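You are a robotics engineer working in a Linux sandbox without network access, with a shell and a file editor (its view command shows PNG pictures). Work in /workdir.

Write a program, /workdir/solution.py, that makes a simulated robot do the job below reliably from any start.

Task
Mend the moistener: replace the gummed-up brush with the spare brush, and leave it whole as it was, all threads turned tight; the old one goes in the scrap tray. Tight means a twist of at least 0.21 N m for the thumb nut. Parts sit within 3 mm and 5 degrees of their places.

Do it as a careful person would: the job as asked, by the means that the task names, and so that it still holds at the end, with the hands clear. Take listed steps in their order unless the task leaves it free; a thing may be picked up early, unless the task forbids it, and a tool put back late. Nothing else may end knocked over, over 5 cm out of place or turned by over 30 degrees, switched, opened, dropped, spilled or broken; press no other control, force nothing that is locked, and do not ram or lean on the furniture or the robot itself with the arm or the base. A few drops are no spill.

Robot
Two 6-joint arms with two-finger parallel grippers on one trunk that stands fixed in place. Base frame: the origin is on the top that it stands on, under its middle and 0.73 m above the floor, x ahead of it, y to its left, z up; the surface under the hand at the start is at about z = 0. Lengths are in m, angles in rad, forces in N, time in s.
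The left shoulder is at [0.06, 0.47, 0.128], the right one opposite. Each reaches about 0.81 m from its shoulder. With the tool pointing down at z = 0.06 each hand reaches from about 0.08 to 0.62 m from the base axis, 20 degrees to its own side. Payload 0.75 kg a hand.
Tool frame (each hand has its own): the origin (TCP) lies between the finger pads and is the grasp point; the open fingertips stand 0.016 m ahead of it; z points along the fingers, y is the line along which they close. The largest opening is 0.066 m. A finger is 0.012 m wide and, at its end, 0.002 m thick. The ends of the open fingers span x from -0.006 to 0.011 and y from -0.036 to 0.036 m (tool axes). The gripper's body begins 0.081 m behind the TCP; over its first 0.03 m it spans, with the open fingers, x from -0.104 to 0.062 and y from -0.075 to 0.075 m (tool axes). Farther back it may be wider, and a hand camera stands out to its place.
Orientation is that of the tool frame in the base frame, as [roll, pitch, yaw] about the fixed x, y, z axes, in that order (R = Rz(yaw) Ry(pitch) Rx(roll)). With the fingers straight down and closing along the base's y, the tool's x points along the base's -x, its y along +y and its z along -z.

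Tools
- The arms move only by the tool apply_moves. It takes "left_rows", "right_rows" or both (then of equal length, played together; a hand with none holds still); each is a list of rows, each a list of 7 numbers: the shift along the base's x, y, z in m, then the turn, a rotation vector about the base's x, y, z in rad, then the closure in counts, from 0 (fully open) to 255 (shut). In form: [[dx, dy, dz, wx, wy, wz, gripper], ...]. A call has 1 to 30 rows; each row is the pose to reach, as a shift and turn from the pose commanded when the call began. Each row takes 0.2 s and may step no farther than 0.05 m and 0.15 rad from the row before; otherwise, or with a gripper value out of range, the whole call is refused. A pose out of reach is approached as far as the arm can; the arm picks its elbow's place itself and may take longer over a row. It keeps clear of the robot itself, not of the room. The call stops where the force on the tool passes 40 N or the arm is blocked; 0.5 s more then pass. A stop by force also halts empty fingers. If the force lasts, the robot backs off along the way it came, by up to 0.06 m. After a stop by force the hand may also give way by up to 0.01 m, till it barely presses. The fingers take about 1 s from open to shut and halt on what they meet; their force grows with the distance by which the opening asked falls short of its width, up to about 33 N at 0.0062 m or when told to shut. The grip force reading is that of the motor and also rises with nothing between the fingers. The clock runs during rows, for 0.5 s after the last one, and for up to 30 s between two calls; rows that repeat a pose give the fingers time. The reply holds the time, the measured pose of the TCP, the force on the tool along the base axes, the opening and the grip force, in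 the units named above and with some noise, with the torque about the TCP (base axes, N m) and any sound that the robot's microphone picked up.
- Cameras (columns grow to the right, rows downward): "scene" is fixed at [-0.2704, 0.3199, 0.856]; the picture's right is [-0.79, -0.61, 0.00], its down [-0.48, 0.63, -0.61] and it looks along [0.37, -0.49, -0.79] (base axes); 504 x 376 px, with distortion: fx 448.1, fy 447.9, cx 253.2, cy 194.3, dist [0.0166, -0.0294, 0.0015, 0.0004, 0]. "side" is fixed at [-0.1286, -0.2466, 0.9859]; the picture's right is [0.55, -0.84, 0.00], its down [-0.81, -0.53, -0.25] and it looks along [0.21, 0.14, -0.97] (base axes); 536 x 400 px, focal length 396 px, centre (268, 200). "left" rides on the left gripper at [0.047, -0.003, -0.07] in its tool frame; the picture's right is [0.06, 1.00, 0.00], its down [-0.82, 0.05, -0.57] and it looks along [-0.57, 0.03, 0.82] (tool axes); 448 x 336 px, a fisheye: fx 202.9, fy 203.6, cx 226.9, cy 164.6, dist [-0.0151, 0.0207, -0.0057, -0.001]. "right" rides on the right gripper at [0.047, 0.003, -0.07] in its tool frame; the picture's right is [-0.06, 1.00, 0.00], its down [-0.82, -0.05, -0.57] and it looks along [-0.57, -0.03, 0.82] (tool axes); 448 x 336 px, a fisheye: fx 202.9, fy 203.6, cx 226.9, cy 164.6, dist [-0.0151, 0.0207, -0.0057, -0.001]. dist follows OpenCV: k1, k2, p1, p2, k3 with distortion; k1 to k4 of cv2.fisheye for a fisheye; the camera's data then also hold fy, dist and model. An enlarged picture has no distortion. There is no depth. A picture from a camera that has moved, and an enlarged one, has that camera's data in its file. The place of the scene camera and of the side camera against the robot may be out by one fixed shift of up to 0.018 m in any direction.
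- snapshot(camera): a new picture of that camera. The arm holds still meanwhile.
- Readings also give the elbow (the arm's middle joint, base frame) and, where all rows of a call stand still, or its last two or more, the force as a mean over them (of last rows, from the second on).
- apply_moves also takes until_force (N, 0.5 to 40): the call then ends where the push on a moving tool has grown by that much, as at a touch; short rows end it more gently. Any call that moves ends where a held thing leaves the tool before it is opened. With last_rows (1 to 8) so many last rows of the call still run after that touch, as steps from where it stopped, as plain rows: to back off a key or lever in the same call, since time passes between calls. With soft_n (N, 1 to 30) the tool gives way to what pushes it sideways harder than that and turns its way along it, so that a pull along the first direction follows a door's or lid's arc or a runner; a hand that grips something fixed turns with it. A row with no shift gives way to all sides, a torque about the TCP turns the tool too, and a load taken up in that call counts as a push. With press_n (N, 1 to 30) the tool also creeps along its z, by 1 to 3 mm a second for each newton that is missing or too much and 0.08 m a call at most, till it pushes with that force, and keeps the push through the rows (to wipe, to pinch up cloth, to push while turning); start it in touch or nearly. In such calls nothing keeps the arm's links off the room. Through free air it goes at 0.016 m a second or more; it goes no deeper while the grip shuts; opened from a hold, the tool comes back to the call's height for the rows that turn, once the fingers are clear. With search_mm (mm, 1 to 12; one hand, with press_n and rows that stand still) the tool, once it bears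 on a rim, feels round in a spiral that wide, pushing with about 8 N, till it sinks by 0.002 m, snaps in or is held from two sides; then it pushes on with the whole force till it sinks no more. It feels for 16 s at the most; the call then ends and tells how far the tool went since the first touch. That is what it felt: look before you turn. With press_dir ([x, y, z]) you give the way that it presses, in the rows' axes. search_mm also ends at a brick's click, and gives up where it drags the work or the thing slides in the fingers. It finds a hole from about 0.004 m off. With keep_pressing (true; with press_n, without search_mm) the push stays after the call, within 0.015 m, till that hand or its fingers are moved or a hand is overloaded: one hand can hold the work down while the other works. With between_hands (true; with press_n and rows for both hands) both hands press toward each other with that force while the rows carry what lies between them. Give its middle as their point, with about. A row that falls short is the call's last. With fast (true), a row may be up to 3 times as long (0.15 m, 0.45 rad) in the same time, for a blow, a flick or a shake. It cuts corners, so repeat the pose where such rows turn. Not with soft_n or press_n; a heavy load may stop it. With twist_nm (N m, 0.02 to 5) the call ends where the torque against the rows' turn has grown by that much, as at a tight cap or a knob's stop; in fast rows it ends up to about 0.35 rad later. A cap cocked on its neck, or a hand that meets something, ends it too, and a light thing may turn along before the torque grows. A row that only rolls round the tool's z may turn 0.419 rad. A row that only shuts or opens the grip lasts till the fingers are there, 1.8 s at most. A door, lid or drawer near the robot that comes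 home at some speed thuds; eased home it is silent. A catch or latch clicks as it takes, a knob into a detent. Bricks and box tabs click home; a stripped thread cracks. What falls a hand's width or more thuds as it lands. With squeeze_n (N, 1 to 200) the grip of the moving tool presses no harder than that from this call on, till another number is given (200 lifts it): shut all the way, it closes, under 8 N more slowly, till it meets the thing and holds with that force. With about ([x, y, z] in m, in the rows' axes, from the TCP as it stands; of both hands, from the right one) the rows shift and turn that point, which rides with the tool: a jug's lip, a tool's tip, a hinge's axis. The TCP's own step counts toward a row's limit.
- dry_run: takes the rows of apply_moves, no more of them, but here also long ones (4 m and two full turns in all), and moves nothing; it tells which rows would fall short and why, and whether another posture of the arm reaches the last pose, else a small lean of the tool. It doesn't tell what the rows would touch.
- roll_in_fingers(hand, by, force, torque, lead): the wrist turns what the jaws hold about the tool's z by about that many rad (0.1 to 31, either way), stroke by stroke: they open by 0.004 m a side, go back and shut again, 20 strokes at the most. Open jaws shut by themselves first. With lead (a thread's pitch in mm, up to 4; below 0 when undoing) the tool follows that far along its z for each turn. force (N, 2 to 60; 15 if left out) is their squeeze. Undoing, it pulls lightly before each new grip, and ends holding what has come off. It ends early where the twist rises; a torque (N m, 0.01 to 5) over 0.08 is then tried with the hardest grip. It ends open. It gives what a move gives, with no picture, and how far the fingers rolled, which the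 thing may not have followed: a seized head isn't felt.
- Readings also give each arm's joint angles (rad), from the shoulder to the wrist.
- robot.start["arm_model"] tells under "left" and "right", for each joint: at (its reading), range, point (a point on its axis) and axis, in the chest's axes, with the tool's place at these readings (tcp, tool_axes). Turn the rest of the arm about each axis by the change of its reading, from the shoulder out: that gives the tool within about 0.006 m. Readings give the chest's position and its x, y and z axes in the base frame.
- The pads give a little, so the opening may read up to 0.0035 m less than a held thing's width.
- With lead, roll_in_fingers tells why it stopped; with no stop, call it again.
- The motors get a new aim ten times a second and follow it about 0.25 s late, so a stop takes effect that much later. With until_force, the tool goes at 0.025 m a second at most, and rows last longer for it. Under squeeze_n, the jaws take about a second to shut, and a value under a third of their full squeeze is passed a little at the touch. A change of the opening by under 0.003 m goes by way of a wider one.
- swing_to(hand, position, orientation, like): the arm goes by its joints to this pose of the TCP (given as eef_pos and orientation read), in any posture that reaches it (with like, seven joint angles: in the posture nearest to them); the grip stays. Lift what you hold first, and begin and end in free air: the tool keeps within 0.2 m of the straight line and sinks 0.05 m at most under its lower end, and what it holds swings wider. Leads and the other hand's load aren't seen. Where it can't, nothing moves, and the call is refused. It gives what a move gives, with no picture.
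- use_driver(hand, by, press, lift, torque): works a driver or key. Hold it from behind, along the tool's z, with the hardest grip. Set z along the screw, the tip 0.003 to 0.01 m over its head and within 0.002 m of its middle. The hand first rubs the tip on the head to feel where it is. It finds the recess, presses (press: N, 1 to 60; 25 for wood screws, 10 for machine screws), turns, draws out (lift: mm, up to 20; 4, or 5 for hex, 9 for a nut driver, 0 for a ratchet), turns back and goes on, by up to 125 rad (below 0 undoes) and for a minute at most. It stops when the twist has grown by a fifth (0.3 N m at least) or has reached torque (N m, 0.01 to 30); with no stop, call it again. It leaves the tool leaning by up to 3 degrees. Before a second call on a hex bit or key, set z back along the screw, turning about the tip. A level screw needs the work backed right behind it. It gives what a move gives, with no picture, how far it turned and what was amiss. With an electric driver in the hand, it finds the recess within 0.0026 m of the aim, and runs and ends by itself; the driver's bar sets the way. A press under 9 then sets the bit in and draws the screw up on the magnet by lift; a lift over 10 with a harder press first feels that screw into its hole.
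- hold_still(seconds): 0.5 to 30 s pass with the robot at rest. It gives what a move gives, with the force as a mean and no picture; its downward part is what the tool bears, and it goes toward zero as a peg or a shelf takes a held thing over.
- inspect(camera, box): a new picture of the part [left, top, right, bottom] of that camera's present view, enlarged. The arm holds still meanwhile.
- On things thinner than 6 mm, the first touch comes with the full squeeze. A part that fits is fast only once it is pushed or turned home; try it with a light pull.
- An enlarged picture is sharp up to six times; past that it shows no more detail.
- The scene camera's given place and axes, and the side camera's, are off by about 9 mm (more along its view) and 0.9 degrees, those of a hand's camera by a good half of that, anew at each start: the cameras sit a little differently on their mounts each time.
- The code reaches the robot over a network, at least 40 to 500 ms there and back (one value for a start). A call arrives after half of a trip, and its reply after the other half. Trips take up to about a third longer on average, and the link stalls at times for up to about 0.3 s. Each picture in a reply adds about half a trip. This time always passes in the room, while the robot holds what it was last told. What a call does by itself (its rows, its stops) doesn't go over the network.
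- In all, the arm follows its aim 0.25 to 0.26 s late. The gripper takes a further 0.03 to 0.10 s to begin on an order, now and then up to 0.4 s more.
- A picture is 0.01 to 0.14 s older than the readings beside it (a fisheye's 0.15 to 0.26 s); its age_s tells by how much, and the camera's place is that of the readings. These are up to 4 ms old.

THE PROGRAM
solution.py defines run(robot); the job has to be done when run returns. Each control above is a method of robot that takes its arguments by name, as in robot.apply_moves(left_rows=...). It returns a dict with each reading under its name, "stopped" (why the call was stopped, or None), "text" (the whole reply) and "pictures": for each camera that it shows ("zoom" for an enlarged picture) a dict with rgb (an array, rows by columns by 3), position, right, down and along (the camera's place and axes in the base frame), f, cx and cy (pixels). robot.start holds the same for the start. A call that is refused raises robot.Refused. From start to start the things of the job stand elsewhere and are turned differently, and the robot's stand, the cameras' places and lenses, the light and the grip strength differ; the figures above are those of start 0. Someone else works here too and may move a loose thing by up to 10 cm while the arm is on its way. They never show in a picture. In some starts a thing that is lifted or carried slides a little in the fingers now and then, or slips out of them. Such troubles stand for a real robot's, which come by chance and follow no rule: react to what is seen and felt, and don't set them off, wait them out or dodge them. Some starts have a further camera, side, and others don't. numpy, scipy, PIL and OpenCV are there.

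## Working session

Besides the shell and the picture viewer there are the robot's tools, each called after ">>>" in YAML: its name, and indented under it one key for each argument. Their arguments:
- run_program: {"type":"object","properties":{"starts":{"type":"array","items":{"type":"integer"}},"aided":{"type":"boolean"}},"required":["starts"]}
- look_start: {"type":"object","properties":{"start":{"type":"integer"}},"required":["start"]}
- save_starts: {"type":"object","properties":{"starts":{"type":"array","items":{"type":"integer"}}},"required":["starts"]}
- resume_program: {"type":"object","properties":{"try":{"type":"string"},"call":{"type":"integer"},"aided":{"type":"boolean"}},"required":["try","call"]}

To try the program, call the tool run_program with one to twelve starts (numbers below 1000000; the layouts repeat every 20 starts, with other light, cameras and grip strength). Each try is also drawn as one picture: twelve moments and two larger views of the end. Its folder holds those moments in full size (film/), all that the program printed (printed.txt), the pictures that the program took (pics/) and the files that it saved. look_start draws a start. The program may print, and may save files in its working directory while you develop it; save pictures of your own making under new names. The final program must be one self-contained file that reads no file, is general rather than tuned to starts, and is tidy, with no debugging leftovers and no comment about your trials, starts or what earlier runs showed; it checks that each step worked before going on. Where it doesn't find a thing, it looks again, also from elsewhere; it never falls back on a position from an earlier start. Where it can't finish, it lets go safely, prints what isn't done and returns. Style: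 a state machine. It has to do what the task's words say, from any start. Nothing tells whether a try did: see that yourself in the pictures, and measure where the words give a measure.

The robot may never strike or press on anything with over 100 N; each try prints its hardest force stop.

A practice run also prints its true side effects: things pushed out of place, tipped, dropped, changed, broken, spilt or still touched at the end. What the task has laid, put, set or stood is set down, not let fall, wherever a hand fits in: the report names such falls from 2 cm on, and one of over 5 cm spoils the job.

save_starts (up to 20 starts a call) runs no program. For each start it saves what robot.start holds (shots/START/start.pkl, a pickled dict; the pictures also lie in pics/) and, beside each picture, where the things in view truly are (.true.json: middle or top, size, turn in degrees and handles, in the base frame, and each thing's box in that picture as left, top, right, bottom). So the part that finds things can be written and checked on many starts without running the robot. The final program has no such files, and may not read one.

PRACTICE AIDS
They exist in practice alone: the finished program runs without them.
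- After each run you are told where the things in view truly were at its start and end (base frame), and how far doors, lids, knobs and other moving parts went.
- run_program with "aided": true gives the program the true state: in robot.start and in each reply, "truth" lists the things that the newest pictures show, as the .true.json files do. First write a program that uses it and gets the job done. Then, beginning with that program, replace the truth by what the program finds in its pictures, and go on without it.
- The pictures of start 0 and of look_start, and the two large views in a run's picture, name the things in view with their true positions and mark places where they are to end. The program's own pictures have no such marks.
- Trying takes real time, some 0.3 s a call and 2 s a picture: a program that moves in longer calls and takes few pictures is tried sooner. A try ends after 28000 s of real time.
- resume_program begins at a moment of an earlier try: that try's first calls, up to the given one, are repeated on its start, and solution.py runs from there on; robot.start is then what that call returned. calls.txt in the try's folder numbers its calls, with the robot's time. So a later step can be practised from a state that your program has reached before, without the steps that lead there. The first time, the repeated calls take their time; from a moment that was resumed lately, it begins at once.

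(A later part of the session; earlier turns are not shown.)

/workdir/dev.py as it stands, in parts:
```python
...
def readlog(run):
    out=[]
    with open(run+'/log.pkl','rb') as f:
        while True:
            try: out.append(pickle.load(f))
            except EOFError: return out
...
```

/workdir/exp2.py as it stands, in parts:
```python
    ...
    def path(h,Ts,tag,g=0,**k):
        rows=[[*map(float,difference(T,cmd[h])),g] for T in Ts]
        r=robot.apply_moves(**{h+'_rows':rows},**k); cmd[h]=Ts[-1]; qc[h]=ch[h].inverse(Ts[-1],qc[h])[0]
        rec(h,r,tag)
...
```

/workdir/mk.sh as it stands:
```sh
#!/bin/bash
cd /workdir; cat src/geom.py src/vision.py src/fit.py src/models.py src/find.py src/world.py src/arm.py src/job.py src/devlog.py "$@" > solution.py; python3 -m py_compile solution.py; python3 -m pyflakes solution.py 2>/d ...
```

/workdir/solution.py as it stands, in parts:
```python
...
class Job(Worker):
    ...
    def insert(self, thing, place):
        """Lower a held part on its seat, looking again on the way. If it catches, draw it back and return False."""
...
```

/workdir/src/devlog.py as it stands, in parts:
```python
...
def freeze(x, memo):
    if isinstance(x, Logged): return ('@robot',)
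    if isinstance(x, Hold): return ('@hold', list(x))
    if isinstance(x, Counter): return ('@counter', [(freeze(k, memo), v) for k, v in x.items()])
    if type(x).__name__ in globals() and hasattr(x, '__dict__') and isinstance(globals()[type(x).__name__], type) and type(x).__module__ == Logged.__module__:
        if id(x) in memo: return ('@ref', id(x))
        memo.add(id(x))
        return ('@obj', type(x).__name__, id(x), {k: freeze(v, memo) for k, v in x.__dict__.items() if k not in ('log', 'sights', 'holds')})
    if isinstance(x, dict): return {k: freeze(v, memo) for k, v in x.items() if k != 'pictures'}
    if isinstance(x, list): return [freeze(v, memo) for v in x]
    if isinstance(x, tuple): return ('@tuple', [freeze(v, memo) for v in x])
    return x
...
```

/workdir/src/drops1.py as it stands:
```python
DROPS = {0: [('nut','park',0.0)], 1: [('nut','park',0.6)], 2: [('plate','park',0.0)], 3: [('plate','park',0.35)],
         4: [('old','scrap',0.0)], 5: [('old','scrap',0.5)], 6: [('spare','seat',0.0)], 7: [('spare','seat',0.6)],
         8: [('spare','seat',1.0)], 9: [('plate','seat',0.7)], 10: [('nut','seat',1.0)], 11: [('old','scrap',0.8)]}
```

>>> run_program:
  starts: [0,1,2,3,4,5,6,7,8,9,10,11]
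  aided: true

```text
start 0: the program crashed; ended at 0 s after 0 calls; force stops 0; side effects: none; picture: runs/019_start0/film.png
truly, at the start (base frame, m): clean brush middle [0.158, -0.05, 0.044], turned -90.0 degrees; spare brush middle [0.062, -0.277, 0.042], turned -77.0 degrees; clean brush middle [0.222, -0.05, 0.044], turned -90.0 degrees; keeper plate middle [0.19, -0.05, 0.056], turned -90.0 degrees; thumb nut middle [0.19, -0.126, 0.055], turned -90.0 degrees; gummed-up brush middle [0.19, -0.05, 0.044], turned -90.0 degrees; wet scrap top [0.18, 0.19, 0.004], turned -90.0 degrees; leaflet middle [0.461, -0.028, 0.133], turned -70.0 degrees; scrap tray middle [0.18, 0.19, 0.02], turned -90.0 degrees; brush stand middle [0.062, -0.277, 0.01], turned -77.0 degrees; torch middle [0.55, -0.6, 0.022], turned -78.0 degrees
truly, at the end (base frame, m): clean brush middle [0.158, -0.05, 0.044], turned -90.0 degrees; spare brush middle [0.062, -0.277, 0.042], turned -77.0 degrees; clean brush middle [0.222, -0.05, 0.044], turned -90.0 degrees; keeper plate middle [0.19, -0.05, 0.056], turned -90.0 degrees; thumb nut middle [0.19, -0.126, 0.055], turned -90.0 degrees; gummed-up brush middle [0.19, -0.05, 0.044], turned -90.0 degrees; wet scrap top [0.18, 0.19, 0.004], turned -90.0 degrees; leaflet middle [0.461, -0.028, 0.133], turned -70.0 degrees; scrap tray middle [0.18, 0.19, 0.02], turned -90.0 degrees; brush stand middle [0.062, -0.277, 0.01], turned -77.0 degrees; torch middle [0.55, -0.6, 0.022], turned -78.0 degrees
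Traceback (most recent call last):
  File "solution.py", line 1670, in run
    return dev_run(robot)  # DEV
  File "solution.py", line 1750, in dev_run
    job.run(state)
    ~~~~~~~^^^^^^^
  File "solution.py", line 1365, in run
    checkpoint(self, state)  # DEV
    ~~~~~~~~~~^^^^^^^^^^^^^
  File "solution.py", line 1734, in checkpoint
    pickle.dump((job.robot.n, state, freeze(job, set())), open('cp_%04d_%s.pkl' % (job.robot.n, name), 'wb'))
    ~~~~~~~~~~~^^^^^^^^^^^^^^^^^^^^^^^^^^^^^^^^^^^^^^^^^^^^^^^^^^^^^^^^^^^^^^^^^^^^^^^^^^^^^^^^^^^^^^^^^^^^^^
AttributeError: Can't get local object 'dev_hook.<locals>.flying'

start 1: the program crashed; ended at 0 s after 0 calls; force stops 0; side effects: none; picture: runs/019_start1/film.png
truly, at the start (base frame, m): clean brush middle [0.258, -0.05, 0.044], turned -90.0 degrees; spare brush middle [0.299, -0.267, 0.042], turned -61.0 degrees; clean brush middle [0.322, -0.05, 0.044], turned -90.0 degrees; keeper plate middle [0.29, -0.05, 0.056], turned -90.0 degrees; thumb nut middle [0.29, -0.126, 0.055], turned -90.0 degrees; gummed-up brush middle [0.29, -0.05, 0.044], turned -90.0 degrees; wet scrap top [0.28, 0.19, 0.004], turned -90.0 degrees; scrap tray middle [0.28, 0.19, 0.02], turned -90.0 degrees; brush stand middle [0.299, -0.267, 0.01], turned -61.0 degrees; leaflet middle [0.619, -0.145, 0.133], turned -77.0 degrees
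truly, at the end (base frame, m): clean brush middle [0.258, -0.05, 0.044], turned -90.0 degrees; spare brush middle [0.299, -0.267, 0.042], turned -61.0 degrees; clean brush middle [0.322, -0.05, 0.044], turned -90.0 degrees; keeper plate middle [0.29, -0.05, 0.056], turned -90.0 degrees; thumb nut middle [0.29, -0.126, 0.055], turned -90.0 degrees; gummed-up brush middle [0.29, -0.05, 0.044], turned -90.0 degrees; wet scrap top [0.28, 0.19, 0.004], turned -90.0 degrees; scrap tray middle [0.28, 0.19, 0.02], turned -90.0 degrees; brush stand middle [0.299, -0.267, 0.01], turned -61.0 degrees; leaflet middle [0.619, -0.145, 0.133], turned -77.0 degrees
Traceback (most recent call last):
  File "solution.py", line 1670, in run
    return dev_run(robot)  # DEV
  File "solution.py", line 1750, in dev_run
    job.run(state)
    ~~~~~~~^^^^^^^
  File "solution.py", line 1365, in run
    checkpoint(self, state)  # DEV
    ~~~~~~~~~~^^^^^^^^^^^^^
  File "solution.py", line 1734, in checkpoint
    pickle.dump((job.robot.n, state, freeze(job, set())), open('cp_%04d_%s.pkl' % (job.robot.n, name), 'wb'))
    ~~~~~~~~~~~^^^^^^^^^^^^^^^^^^^^^^^^^^^^^^^^^^^^^^^^^^^^^^^^^^^^^^^^^^^^^^^^^^^^^^^^^^^^^^^^^^^^^^^^^^^^^^
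AttributeError: Can't get local object 'dev_hook.<locals>.flying'

start 2: the program crashed; ended at 0 s after 0 calls; force stops 0; side effects: none; picture: runs/019_start2/film.png
truly, at the start (base frame, m): clean brush middle [0.208, 0.05, 0.044], turned -90.0 degrees; spare brush middle [0.358, -0.159, 0.042], turned -76.0 degrees; clean brush middle [0.272, 0.05, 0.044], turned -90.0 degrees; keeper plate middle [0.24, 0.05, 0.056], turned -90.0 degrees; thumb nut middle [0.24, -0.026, 0.055], turned -90.0 degrees; gummed-up brush middle [0.24, 0.05, 0.044], turned -90.0 degrees; wet scrap top [0.23, 0.29, 0.004], turned -90.0 degrees; brush stand middle [0.358, -0.159, 0.01], turned -76.0 degrees; scrap tray middle [0.23, 0.29, 0.02], turned -90.0 degrees; leaflet middle [0.589, -0.022, 0.133], turned -80.0 degrees
truly, at the end (base frame, m): clean brush middle [0.208, 0.05, 0.044], turned -90.0 degrees; spare brush middle [0.358, -0.159, 0.042], turned -76.0 degrees; clean brush middle [0.272, 0.05, 0.044], turned -90.0 degrees; keeper plate middle [0.24, 0.05, 0.056], turned -90.0 degrees; thumb nut middle [0.24, -0.026, 0.055], turned -90.0 degrees; gummed-up brush middle [0.24, 0.05, 0.044], turned -90.0 degrees; wet scrap top [0.23, 0.29, 0.004], turned -90.0 degrees; brush stand middle [0.358, -0.159, 0.01], turned -76.0 degrees; scrap tray middle [0.23, 0.29, 0.02], turned -90.0 degrees; leaflet middle [0.589, -0.022, 0.133], turned -80.0 degrees
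Traceback (most recent call last):
  File "solution.py", line 1670, in run
    return dev_run(robot)  # DEV
  File "solution.py", line 1750, in dev_run
    job.run(state)
    ~~~~~~~^^^^^^^
  File "solution.py", line 1365, in run
    checkpoint(self, state)  # DEV
    ~~~~~~~~~~^^^^^^^^^^^^^
  File "solution.py", line 1734, in checkpoint
    pickle.dump((job.robot.n, state, freeze(job, set())), open('cp_%04d_%s.pkl' % (job.robot.n, name), 'wb'))
    ~~~~~~~~~~~^^^^^^^^^^^^^^^^^^^^^^^^^^^^^^^^^^^^^^^^^^^^^^^^^^^^^^^^^^^^^^^^^^^^^^^^^^^^^^^^^^^^^^^^^^^^^^
AttributeError: Can't get local object 'dev_hook.<locals>.flying'

start 3: the program crashed; ended at 0 s after 0 calls; force stops 0; side effects: none; picture: runs/019_start3/film.png
truly, at the start (base frame, m): clean brush middle [0.208, 0.0, 0.044], turned -90.0 degrees; spare brush middle [0.296, -0.219, 0.042], turned -89.0 degrees; clean brush middle [0.272, 0.0, 0.044], turned -90.0 degrees; keeper plate middle [0.24, 0.0, 0.056], turned -90.0 degrees; thumb nut middle [0.24, -0.076, 0.055], turned -90.0 degrees; gummed-up brush middle [0.24, 0.0, 0.044], turned -90.0 degrees; wet scrap top [0.23, 0.24, 0.004], turned -90.0 degrees; leaflet middle [0.485, -0.096, 0.133], turned -79.0 degrees; brush stand middle [0.296, -0.219, 0.01], turned -89.0 degrees; scrap tray middle [0.23, 0.24, 0.02], turned -90.0 degrees
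truly, at the end (base frame, m): clean brush middle [0.208, 0.0, 0.044], turned -90.0 degrees; spare brush middle [0.296, -0.219, 0.042], turned -89.0 degrees; clean brush middle [0.272, 0.0, 0.044], turned -90.0 degrees; keeper plate middle [0.24, 0.0, 0.056], turned -90.0 degrees; thumb nut middle [0.24, -0.076, 0.055], turned -90.0 degrees; gummed-up brush middle [0.24, 0.0, 0.044], turned -90.0 degrees; wet scrap top [0.23, 0.24, 0.004], turned -90.0 degrees; leaflet middle [0.485, -0.096, 0.133], turned -79.0 degrees; brush stand middle [0.296, -0.219, 0.01], turned -89.0 degrees; scrap tray middle [0.23, 0.24, 0.02], turned -90.0 degrees
Traceback (most recent call last):
  File "solution.py", line 1670, in run
    return dev_run(robot)  # DEV
  File "solution.py", line 1750, in dev_run
    job.run(state)
    ~~~~~~~^^^^^^^
  File "solution.py", line 1365, in run
    checkpoint(self, state)  # DEV
    ~~~~~~~~~~^^^^^^^^^^^^^
  File "solution.py", line 1734, in checkpoint
    pickle.dump((job.robot.n, state, freeze(job, set())), open('cp_%04d_%s.pkl' % (job.robot.n, name), 'wb'))
    ~~~~~~~~~~~^^^^^^^^^^^^^^^^^^^^^^^^^^^^^^^^^^^^^^^^^^^^^^^^^^^^^^^^^^^^^^^^^^^^^^^^^^^^^^^^^^^^^^^^^^^^^^
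AttributeError: Can't get local object 'dev_hook.<locals>.flying'

start 4: the program crashed; ended at 0 s after 0 calls; force stops 0; side effects: none; picture: runs/019_start4/film.png
truly, at the start (base frame, m): clean brush middle [0.258, -0.1, 0.044], turned -90.0 degrees; spare brush middle [0.192, -0.26, 0.042], turned -59.0 degrees; clean brush middle [0.322, -0.1, 0.044], turned -90.0 degrees; keeper plate middle [0.29, -0.1, 0.056], turned -90.0 degrees; thumb nut middle [0.29, -0.176, 0.055], turned -90.0 degrees; gummed-up brush middle [0.29, -0.1, 0.044], turned -90.0 degrees; wet scrap top [0.28, 0.14, 0.004], turned -90.0 degrees; scrap tray middle [0.28, 0.14, 0.02], turned -90.0 degrees; brush stand middle [0.192, -0.26, 0.01], turned -59.0 degrees; leaflet middle [0.615, 0.005, 0.133], turned -81.0 degrees
truly, at the end (base frame, m): clean brush middle [0.258, -0.1, 0.044], turned -90.0 degrees; spare brush middle [0.192, -0.26, 0.042], turned -59.0 degrees; clean brush middle [0.322, -0.1, 0.044], turned -90.0 degrees; keeper plate middle [0.29, -0.1, 0.056], turned -90.0 degrees; thumb nut middle [0.29, -0.176, 0.055], turned -90.0 degrees; gummed-up brush middle [0.29, -0.1, 0.044], turned -90.0 degrees; wet scrap top [0.28, 0.14, 0.004], turned -90.0 degrees; scrap tray middle [0.28, 0.14, 0.02], turned -90.0 degrees; brush stand middle [0.192, -0.26, 0.01], turned -59.0 degrees; leaflet middle [0.615, 0.005, 0.133], turned -81.0 degrees
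Traceback (most recent call last):
  File "solution.py", line 1670, in run
    return dev_run(robot)  # DEV
  File "solution.py", line 1750, in dev_run
    job.run(state)
    ~~~~~~~^^^^^^^
  File "solution.py", line 1365, in run
    checkpoint(self, state)  # DEV
    ~~~~~~~~~~^^^^^^^^^^^^^
  File "solution.py", line 1734, in checkpoint
    pickle.dump((job.robot.n, state, freeze(job, set())), open('cp_%04d_%s.pkl' % (job.robot.n, name), 'wb'))
    ~~~~~~~~~~~^^^^^^^^^^^^^^^^^^^^^^^^^^^^^^^^^^^^^^^^^^^^^^^^^^^^^^^^^^^^^^^^^^^^^^^^^^^^^^^^^^^^^^^^^^^^^^
AttributeError: Can't get local object 'dev_hook.<locals>.flying'

start 5: the program crashed; ended at 0 s after 0 calls; force stops 0; side effects: none; picture: runs/019_start5/film.png
truly, at the start (base frame, m): clean brush middle [0.208, 0.05, 0.044], turned -90.0 degrees; spare brush middle [0.203, -0.16, 0.042], turned -51.0 degrees; clean brush middle [0.272, 0.05, 0.044], turned -90.0 degrees; keeper plate middle [0.24, 0.05, 0.056], turned -90.0 degrees; thumb nut middle [0.24, -0.026, 0.055], turned -90.0 degrees; gummed-up brush middle [0.24, 0.05, 0.044], turned -90.0 degrees; wet scrap top [0.23, 0.29, 0.004], turned -90.0 degrees; scrap tray middle [0.23, 0.29, 0.02], turned -90.0 degrees; brush stand middle [0.203, -0.16, 0.01], turned -51.0 degrees; leaflet middle [0.534, 0.045, 0.133], turned -94.0 degrees
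truly, at the end (base frame, m): clean brush middle [0.208, 0.05, 0.044], turned -90.0 degrees; spare brush middle [0.203, -0.16, 0.042], turned -51.0 degrees; clean brush middle [0.272, 0.05, 0.044], turned -90.0 degrees; keeper plate middle [0.24, 0.05, 0.056], turned -90.0 degrees; thumb nut middle [0.24, -0.026, 0.055], turned -90.0 degrees; gummed-up brush middle [0.24, 0.05, 0.044], turned -90.0 degrees; wet scrap top [0.23, 0.29, 0.004], turned -90.0 degrees; scrap tray middle [0.23, 0.29, 0.02], turned -90.0 degrees; brush stand middle [0.203, -0.16, 0.01], turned -51.0 degrees; leaflet middle [0.534, 0.045, 0.133], turned -94.0 degrees
Traceback (most recent call last):
  File "solution.py", line 1670, in run
    return dev_run(robot)  # DEV
  File "solution.py", line 1750, in dev_run
    job.run(state)
    ~~~~~~~^^^^^^^
  File "solution.py", line 1365, in run
    checkpoint(self, state)  # DEV
    ~~~~~~~~~~^^^^^^^^^^^^^
  File "solution.py", line 1734, in checkpoint
    pickle.dump((job.robot.n, state, freeze(job, set())), open('cp_%04d_%s.pkl' % (job.robot.n, name), 'wb'))
    ~~~~~~~~~~~^^^^^^^^^^^^^^^^^^^^^^^^^^^^^^^^^^^^^^^^^^^^^^^^^^^^^^^^^^^^^^^^^^^^^^^^^^^^^^^^^^^^^^^^^^^^^^
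AttributeError: Can't get local object 'dev_hook.<locals>.flying'

start 6: the program crashed; ended at 0 s after 0 calls; force stops 0; side effects: none; picture: runs/019_start6/film.png
truly, at the start (base frame, m): clean brush middle [0.208, 0.0, 0.044], turned -90.0 degrees; spare brush middle [0.192, -0.208, 0.042], turned -106.0 degrees; clean brush middle [0.272, 0.0, 0.044], turned -90.0 degrees; keeper plate middle [0.24, 0.0, 0.056], turned -90.0 degrees; thumb nut middle [0.24, -0.076, 0.055], turned -90.0 degrees; gummed-up brush middle [0.24, 0.0, 0.044], turned -90.0 degrees; wet scrap top [0.23, 0.24, 0.004], turned -90.0 degrees; leaflet middle [0.435, -0.001, 0.133], turned -98.0 degrees; scrap tray middle [0.23, 0.24, 0.02], turned -90.0 degrees; brush stand middle [0.192, -0.208, 0.01], turned -106.0 degrees
truly, at the end (base frame, m): clean brush middle [0.208, 0.0, 0.044], turned -90.0 degrees; spare brush middle [0.192, -0.208, 0.042], turned -106.0 degrees; clean brush middle [0.272, 0.0, 0.044], turned -90.0 degrees; keeper plate middle [0.24, 0.0, 0.056], turned -90.0 degrees; thumb nut middle [0.24, -0.076, 0.055], turned -90.0 degrees; gummed-up brush middle [0.24, 0.0, 0.044], turned -90.0 degrees; wet scrap top [0.23, 0.24, 0.004], turned -90.0 degrees; leaflet middle [0.435, -0.001, 0.133], turned -98.0 degrees; scrap tray middle [0.23, 0.24, 0.02], turned -90.0 degrees; brush stand middle [0.192, -0.208, 0.01], turned -106.0 degrees
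Traceback (most recent call last):
  File "solution.py", line 1670, in run
    return dev_run(robot)  # DEV
  File "solution.py", line 1750, in dev_run
    job.run(state)
    ~~~~~~~^^^^^^^
  File "solution.py", line 1365, in run
    checkpoint(self, state)  # DEV
    ~~~~~~~~~~^^^^^^^^^^^^^
  File "solution.py", line 1734, in checkpoint
    pickle.dump((job.robot.n, state, freeze(job, set())), open('cp_%04d_%s.pkl' % (job.robot.n, name), 'wb'))
    ~~~~~~~~~~~^^^^^^^^^^^^^^^^^^^^^^^^^^^^^^^^^^^^^^^^^^^^^^^^^^^^^^^^^^^^^^^^^^^^^^^^^^^^^^^^^^^^^^^^^^^^^^
AttributeError: Can't get local object 'dev_hook.<locals>.flying'

start 7: the program crashed; ended at 0 s after 0 calls; force stops 0; side effects: none; picture: runs/019_start7/film.png
truly, at the start (base frame, m): clean brush middle [0.258, 0.0, 0.044], turned -90.0 degrees; spare brush middle [0.17, -0.204, 0.042], turned -73.0 degrees; clean brush middle [0.322, 0.0, 0.044], turned -90.0 degrees; keeper plate middle [0.29, 0.0, 0.056], turned -90.0 degrees; thumb nut middle [0.29, -0.076, 0.055], turned -90.0 degrees; gummed-up brush middle [0.29, 0.0, 0.044], turned -90.0 degrees; wet scrap top [0.28, 0.24, 0.004], turned -90.0 degrees; scrap tray middle [0.28, 0.24, 0.02], turned -90.0 degrees; leaflet middle [0.529, 0.041, 0.133], turned -76.0 degrees; brush stand middle [0.17, -0.204, 0.01], turned -73.0 degrees
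truly, at the end (base frame, m): clean brush middle [0.258, 0.0, 0.044], turned -90.0 degrees; spare brush middle [0.17, -0.204, 0.042], turned -73.0 degrees; clean brush middle [0.322, 0.0, 0.044], turned -90.0 degrees; keeper plate middle [0.29, 0.0, 0.056], turned -90.0 degrees; thumb nut middle [0.29, -0.076, 0.055], turned -90.0 degrees; gummed-up brush middle [0.29, 0.0, 0.044], turned -90.0 degrees; wet scrap top [0.28, 0.24, 0.004], turned -90.0 degrees; scrap tray middle [0.28, 0.24, 0.02], turned -90.0 degrees; leaflet middle [0.529, 0.041, 0.133], turned -76.0 degrees; brush stand middle [0.17, -0.204, 0.01], turned -73.0 degrees
Traceback (most recent call last):
  File "solution.py", line 1670, in run
    return dev_run(robot)  # DEV
  File "solution.py", line 1750, in dev_run
    job.run(state)
    ~~~~~~~^^^^^^^
  File "solution.py", line 1365, in run
    checkpoint(self, state)  # DEV
    ~~~~~~~~~~^^^^^^^^^^^^^
  File "solution.py", line 1734, in checkpoint
    pickle.dump((job.robot.n, state, freeze(job, set())), open('cp_%04d_%s.pkl' % (job.robot.n, name), 'wb'))
    ~~~~~~~~~~~^^^^^^^^^^^^^^^^^^^^^^^^^^^^^^^^^^^^^^^^^^^^^^^^^^^^^^^^^^^^^^^^^^^^^^^^^^^^^^^^^^^^^^^^^^^^^^
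AttributeError: Can't get local object 'dev_hook.<locals>.flying'

start 8: the program crashed; ended at 0 s after 0 calls; force stops 0; side effects: none; picture: runs/019_start8/film.png
truly, at the start (base frame, m): clean brush middle [0.258, -0.05, 0.044], turned -90.0 degrees; spare brush middle [0.143, -0.182, 0.042], turned -88.0 degrees; clean brush middle [0.322, -0.05, 0.044], turned -90.0 degrees; keeper plate middle [0.29, -0.05, 0.056], turned -90.0 degrees; thumb nut middle [0.29, -0.126, 0.055], turned -90.0 degrees; gummed-up brush middle [0.29, -0.05, 0.044], turned -90.0 degrees; wet scrap top [0.28, 0.19, 0.004], turned -90.0 degrees; leaflet middle [0.496, 0.064, 0.133], turned -85.0 degrees; scrap tray middle [0.28, 0.19, 0.02], turned -90.0 degrees; brush stand middle [0.143, -0.182, 0.01], turned -88.0 degrees
truly, at the end (base frame, m): clean brush middle [0.258, -0.05, 0.044], turned -90.0 degrees; spare brush middle [0.143, -0.182, 0.042], turned -88.0 degrees; clean brush middle [0.322, -0.05, 0.044], turned -90.0 degrees; keeper plate middle [0.29, -0.05, 0.056], turned -90.0 degrees; thumb nut middle [0.29, -0.126, 0.055], turned -90.0 degrees; gummed-up brush middle [0.29, -0.05, 0.044], turned -90.0 degrees; wet scrap top [0.28, 0.19, 0.004], turned -90.0 degrees; leaflet middle [0.496, 0.064, 0.133], turned -85.0 degrees; scrap tray middle [0.28, 0.19, 0.02], turned -90.0 degrees; brush stand middle [0.143, -0.182, 0.01], turned -88.0 degrees
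Traceback (most recent call last):
  File "solution.py", line 1670, in run
    return dev_run(robot)  # DEV
  File "solution.py", line 1750, in dev_run
    job.run(state)
    ~~~~~~~^^^^^^^
  File "solution.py", line 1365, in run
    checkpoint(self, state)  # DEV
    ~~~~~~~~~~^^^^^^^^^^^^^
  File "solution.py", line 1734, in checkpoint
    pickle.dump((job.robot.n, state, freeze(job, set())), open('cp_%04d_%s.pkl' % (job.robot.n, name), 'wb'))
    ~~~~~~~~~~~^^^^^^^^^^^^^^^^^^^^^^^^^^^^^^^^^^^^^^^^^^^^^^^^^^^^^^^^^^^^^^^^^^^^^^^^^^^^^^^^^^^^^^^^^^^^^^
AttributeError: Can't get local object 'dev_hook.<locals>.flying'

start 9: the program crashed; ended at 0 s after 0 calls; force stops 0; side effects: none; picture: runs/019_start9/film.png
truly, at the start (base frame, m): clean brush middle [0.158, -0.1, 0.044], turned -90.0 degrees; spare brush middle [0.057, -0.248, 0.042], turned -121.0 degrees; clean brush middle [0.222, -0.1, 0.044], turned -90.0 degrees; keeper plate middle [0.19, -0.1, 0.056], turned -90.0 degrees; thumb nut middle [0.19, -0.176, 0.055], turned -90.0 degrees; gummed-up brush middle [0.19, -0.1, 0.044], turned -90.0 degrees; wet scrap top [0.18, 0.14, 0.004], turned -90.0 degrees; torch middle [0.55, -0.65, 0.022], turned -78.0 degrees; scrap tray middle [0.18, 0.14, 0.02], turned -90.0 degrees
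truly, at the end (base frame, m): clean brush middle [0.158, -0.1, 0.044], turned -90.0 degrees; spare brush middle [0.057, -0.248, 0.042], turned -121.0 degrees; clean brush middle [0.222, -0.1, 0.044], turned -90.0 degrees; keeper plate middle [0.19, -0.1, 0.056], turned -90.0 degrees; thumb nut middle [0.19, -0.176, 0.055], turned -90.0 degrees; gummed-up brush middle [0.19, -0.1, 0.044], turned -90.0 degrees; wet scrap top [0.18, 0.14, 0.004], turned -90.0 degrees; torch middle [0.55, -0.65, 0.022], turned -78.0 degrees; scrap tray middle [0.18, 0.14, 0.02], turned -90.0 degrees
Traceback (most recent call last):
  File "solution.py", line 1670, in run
    return dev_run(robot)  # DEV
  File "solution.py", line 1750, in dev_run
    job.run(state)
    ~~~~~~~^^^^^^^
  File "solution.py", line 1365, in run
    checkpoint(self, state)  # DEV
    ~~~~~~~~~~^^^^^^^^^^^^^
  File "solution.py", line 1734, in checkpoint
    pickle.dump((job.robot.n, state, freeze(job, set())), open('cp_%04d_%s.pkl' % (job.robot.n, name), 'wb'))
    ~~~~~~~~~~~^^^^^^^^^^^^^^^^^^^^^^^^^^^^^^^^^^^^^^^^^^^^^^^^^^^^^^^^^^^^^^^^^^^^^^^^^^^^^^^^^^^^^^^^^^^^^^
AttributeError: Can't get local object 'dev_hook.<locals>.flying'

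start 10: the program crashed; ended at 0 s after 0 calls; force stops 0; side effects: none; picture: runs/019_start10/film.png
truly, at the start (base frame, m): clean brush middle [0.158, -0.1, 0.044], turned -90.0 degrees; spare brush middle [0.186, -0.348, 0.042], turned -93.0 degrees; clean brush middle [0.222, -0.1, 0.044], turned -90.0 degrees; keeper plate middle [0.19, -0.1, 0.056], turned -90.0 degrees; thumb nut middle [0.19, -0.176, 0.055], turned -90.0 degrees; gummed-up brush middle [0.19, -0.1, 0.044], turned -90.0 degrees; wet scrap top [0.18, 0.14, 0.004], turned -90.0 degrees; brush stand middle [0.186, -0.348, 0.01], turned -93.0 degrees; torch middle [0.55, -0.65, 0.022], turned -78.0 degrees; leaflet middle [0.415, -0.13, 0.133], turned -102.0 degrees
truly, at the end (base frame, m): clean brush middle [0.158, -0.1, 0.044], turned -90.0 degrees; spare brush middle [0.186, -0.348, 0.042], turned -93.0 degrees; clean brush middle [0.222, -0.1, 0.044], turned -90.0 degrees; keeper plate middle [0.19, -0.1, 0.056], turned -90.0 degrees; thumb nut middle [0.19, -0.176, 0.055], turned -90.0 degrees; gummed-up brush middle [0.19, -0.1, 0.044], turned -90.0 degrees; wet scrap top [0.18, 0.14, 0.004], turned -90.0 degrees; brush stand middle [0.186, -0.348, 0.01], turned -93.0 degrees; torch middle [0.55, -0.65, 0.022], turned -78.0 degrees; leaflet middle [0.415, -0.13, 0.133], turned -102.0 degrees
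Traceback (most recent call last):
  File "solution.py", line 1670, in run
    return dev_run(robot)  # DEV
  File "solution.py", line 1750, in dev_run
    job.run(state)
    ~~~~~~~^^^^^^^
  File "solution.py", line 1365, in run
    checkpoint(self, state)  # DEV
    ~~~~~~~~~~^^^^^^^^^^^^^
  File "solution.py", line 1734, in checkpoint
    pickle.dump((job.robot.n, state, freeze(job, set())), open('cp_%04d_%s.pkl' % (job.robot.n, name), 'wb'))
    ~~~~~~~~~~~^^^^^^^^^^^^^^^^^^^^^^^^^^^^^^^^^^^^^^^^^^^^^^^^^^^^^^^^^^^^^^^^^^^^^^^^^^^^^^^^^^^^^^^^^^^^^^
AttributeError: Can't get local object 'dev_hook.<locals>.flying'

start 11: the program crashed; ended at 0 s after 0 calls; force stops 0; side effects: none; picture: runs/019_start11/film.png
truly, at the start (base frame, m): clean brush middle [0.258, 0.05, 0.044], turned -90.0 degrees; spare brush middle [0.414, -0.087, 0.042], turned -104.0 degrees; clean brush middle [0.322, 0.05, 0.044], turned -90.0 degrees; keeper plate middle [0.29, 0.05, 0.056], turned -90.0 degrees; thumb nut middle [0.29, -0.026, 0.055], turned -90.0 degrees; gummed-up brush middle [0.29, 0.05, 0.044], turned -90.0 degrees; wet scrap top [0.28, 0.29, 0.004], turned -90.0 degrees; brush stand middle [0.414, -0.087, 0.01], turned -104.0 degrees; scrap tray middle [0.28, 0.29, 0.02], turned -90.0 degrees; leaflet middle [0.633, 0.087, 0.133], turned -103.0 degrees
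truly, at the end (base frame, m): clean brush middle [0.258, 0.05, 0.044], turned -90.0 degrees; spare brush middle [0.414, -0.087, 0.042], turned -104.0 degrees; clean brush middle [0.322, 0.05, 0.044], turned -90.0 degrees; keeper plate middle [0.29, 0.05, 0.056], turned -90.0 degrees; thumb nut middle [0.29, -0.026, 0.055], turned -90.0 degrees; gummed-up brush middle [0.29, 0.05, 0.044], turned -90.0 degrees; wet scrap top [0.28, 0.29, 0.004], turned -90.0 degrees; brush stand middle [0.414, -0.087, 0.01], turned -104.0 degrees; scrap tray middle [0.28, 0.29, 0.02], turned -90.0 degrees; leaflet middle [0.633, 0.087, 0.133], turned -103.0 degrees
Traceback (most recent call last):
  File "solution.py", line 1670, in run
    return dev_run(robot)  # DEV
  File "solution.py", line 1750, in dev_run
    job.run(state)
    ~~~~~~~^^^^^^^
  File "solution.py", line 1365, in run
    checkpoint(self, state)  # DEV
    ~~~~~~~~~~^^^^^^^^^^^^^
  File "solution.py", line 1734, in checkpoint
    pickle.dump((job.robot.n, state, freeze(job, set())), open('cp_%04d_%s.pkl' % (job.robot.n, name), 'wb'))
    ~~~~~~~~~~~^^^^^^^^^^^^^^^^^^^^^^^^^^^^^^^^^^^^^^^^^^^^^^^^^^^^^^^^^^^^^^^^^^^^^^^^^^^^^^^^^^^^^^^^^^^^^^
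AttributeError: Can't get local object 'dev_hook.<locals>.flying'
```

```bash
cd /workdir && sed -i "s/if k not in ('log', 'sights', 'holds')})/if k not in ('log', 'sights', 'holds', 'fly', 'trace')})/" src/devlog.py && cat > smoke.py <<'EOF'
# replays the pictures of an earlier run into solution.py until its calls differ in kind
import sys,os,runpy,pickle,glob,numpy as np
from PIL import Image
sys.path.insert(0,'/workdir')
from dev import readlog
run=os.path.abspath(sys.argv[1]); L=readlog(run)
files=sorted((f for f in glob.glob(run+'/pics/*.png') if not os.path.basename(f).startswith('000')),key=lambda f:int(os.path.basename(f).split('_')[0]))
files=dict(zip([i for i,x in enumerate(L) if x[0] in('snapshot','inspect')],files))
class Done(BaseException): pass
class R:
    start=L[0][2]; n=0
    class Refused(Exception): pass
    def __getattr__(s,name):
        def call(**k):
            j=R.n+1
            if name=='apply_moves' and L[j][0]!=name: return L[max(i for i in range(j) if L[i][0]==name)][2]
            while L[j][0]!=name: j+=1
            R.n=j; r=L[j][2]
            if j>int(sys.argv[2]): raise Done()
            if j in files:
                for c in r['pictures']: r['pictures'][c]['rgb']=np.array(Image.open(files[j]).convert('RGB'))
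            return r
        return call
os.makedirs('/tmp/smoke',exist_ok=True); os.chdir('/tmp/smoke')
try: runpy.run_path('/workdir/solution.py')['run'](R())
except Done: print('ok to',R.n)
EOF
./mk.sh src/inject.py src/drops1.py; python3 smoke.py runs/018_start3 135 2>&1 | tail -8; tail -5 /tmp/smoke/trace.txt; rm -rf runs/019_*
```

```text
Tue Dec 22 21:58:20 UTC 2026
Setback in search: the left hand fell short of its goal.
Setback in search: the left hand fell short of its goal.
Setback in search: the left hand fell short of its goal.
Setback in search: the left hand fell short of its goal.
Setback in search: the left hand fell short of its goal.
Setback in finish: the left hand fell short of its goal.
Not done: the gummed-up brush is not in the scrap tray; the spare brush is not in the moistener; the thumb nut is not tight.
calls 56 real 18 {('search', 'moistener'): 9}
31 == search_moistener real 11 cpu 12
36 == search_moistener real 13 cpu 14
41 == search_moistener real 14 cpu 15
46 == search_moistener real 15 cpu 16
51 == finish_moistener real 17 cpu 18
```

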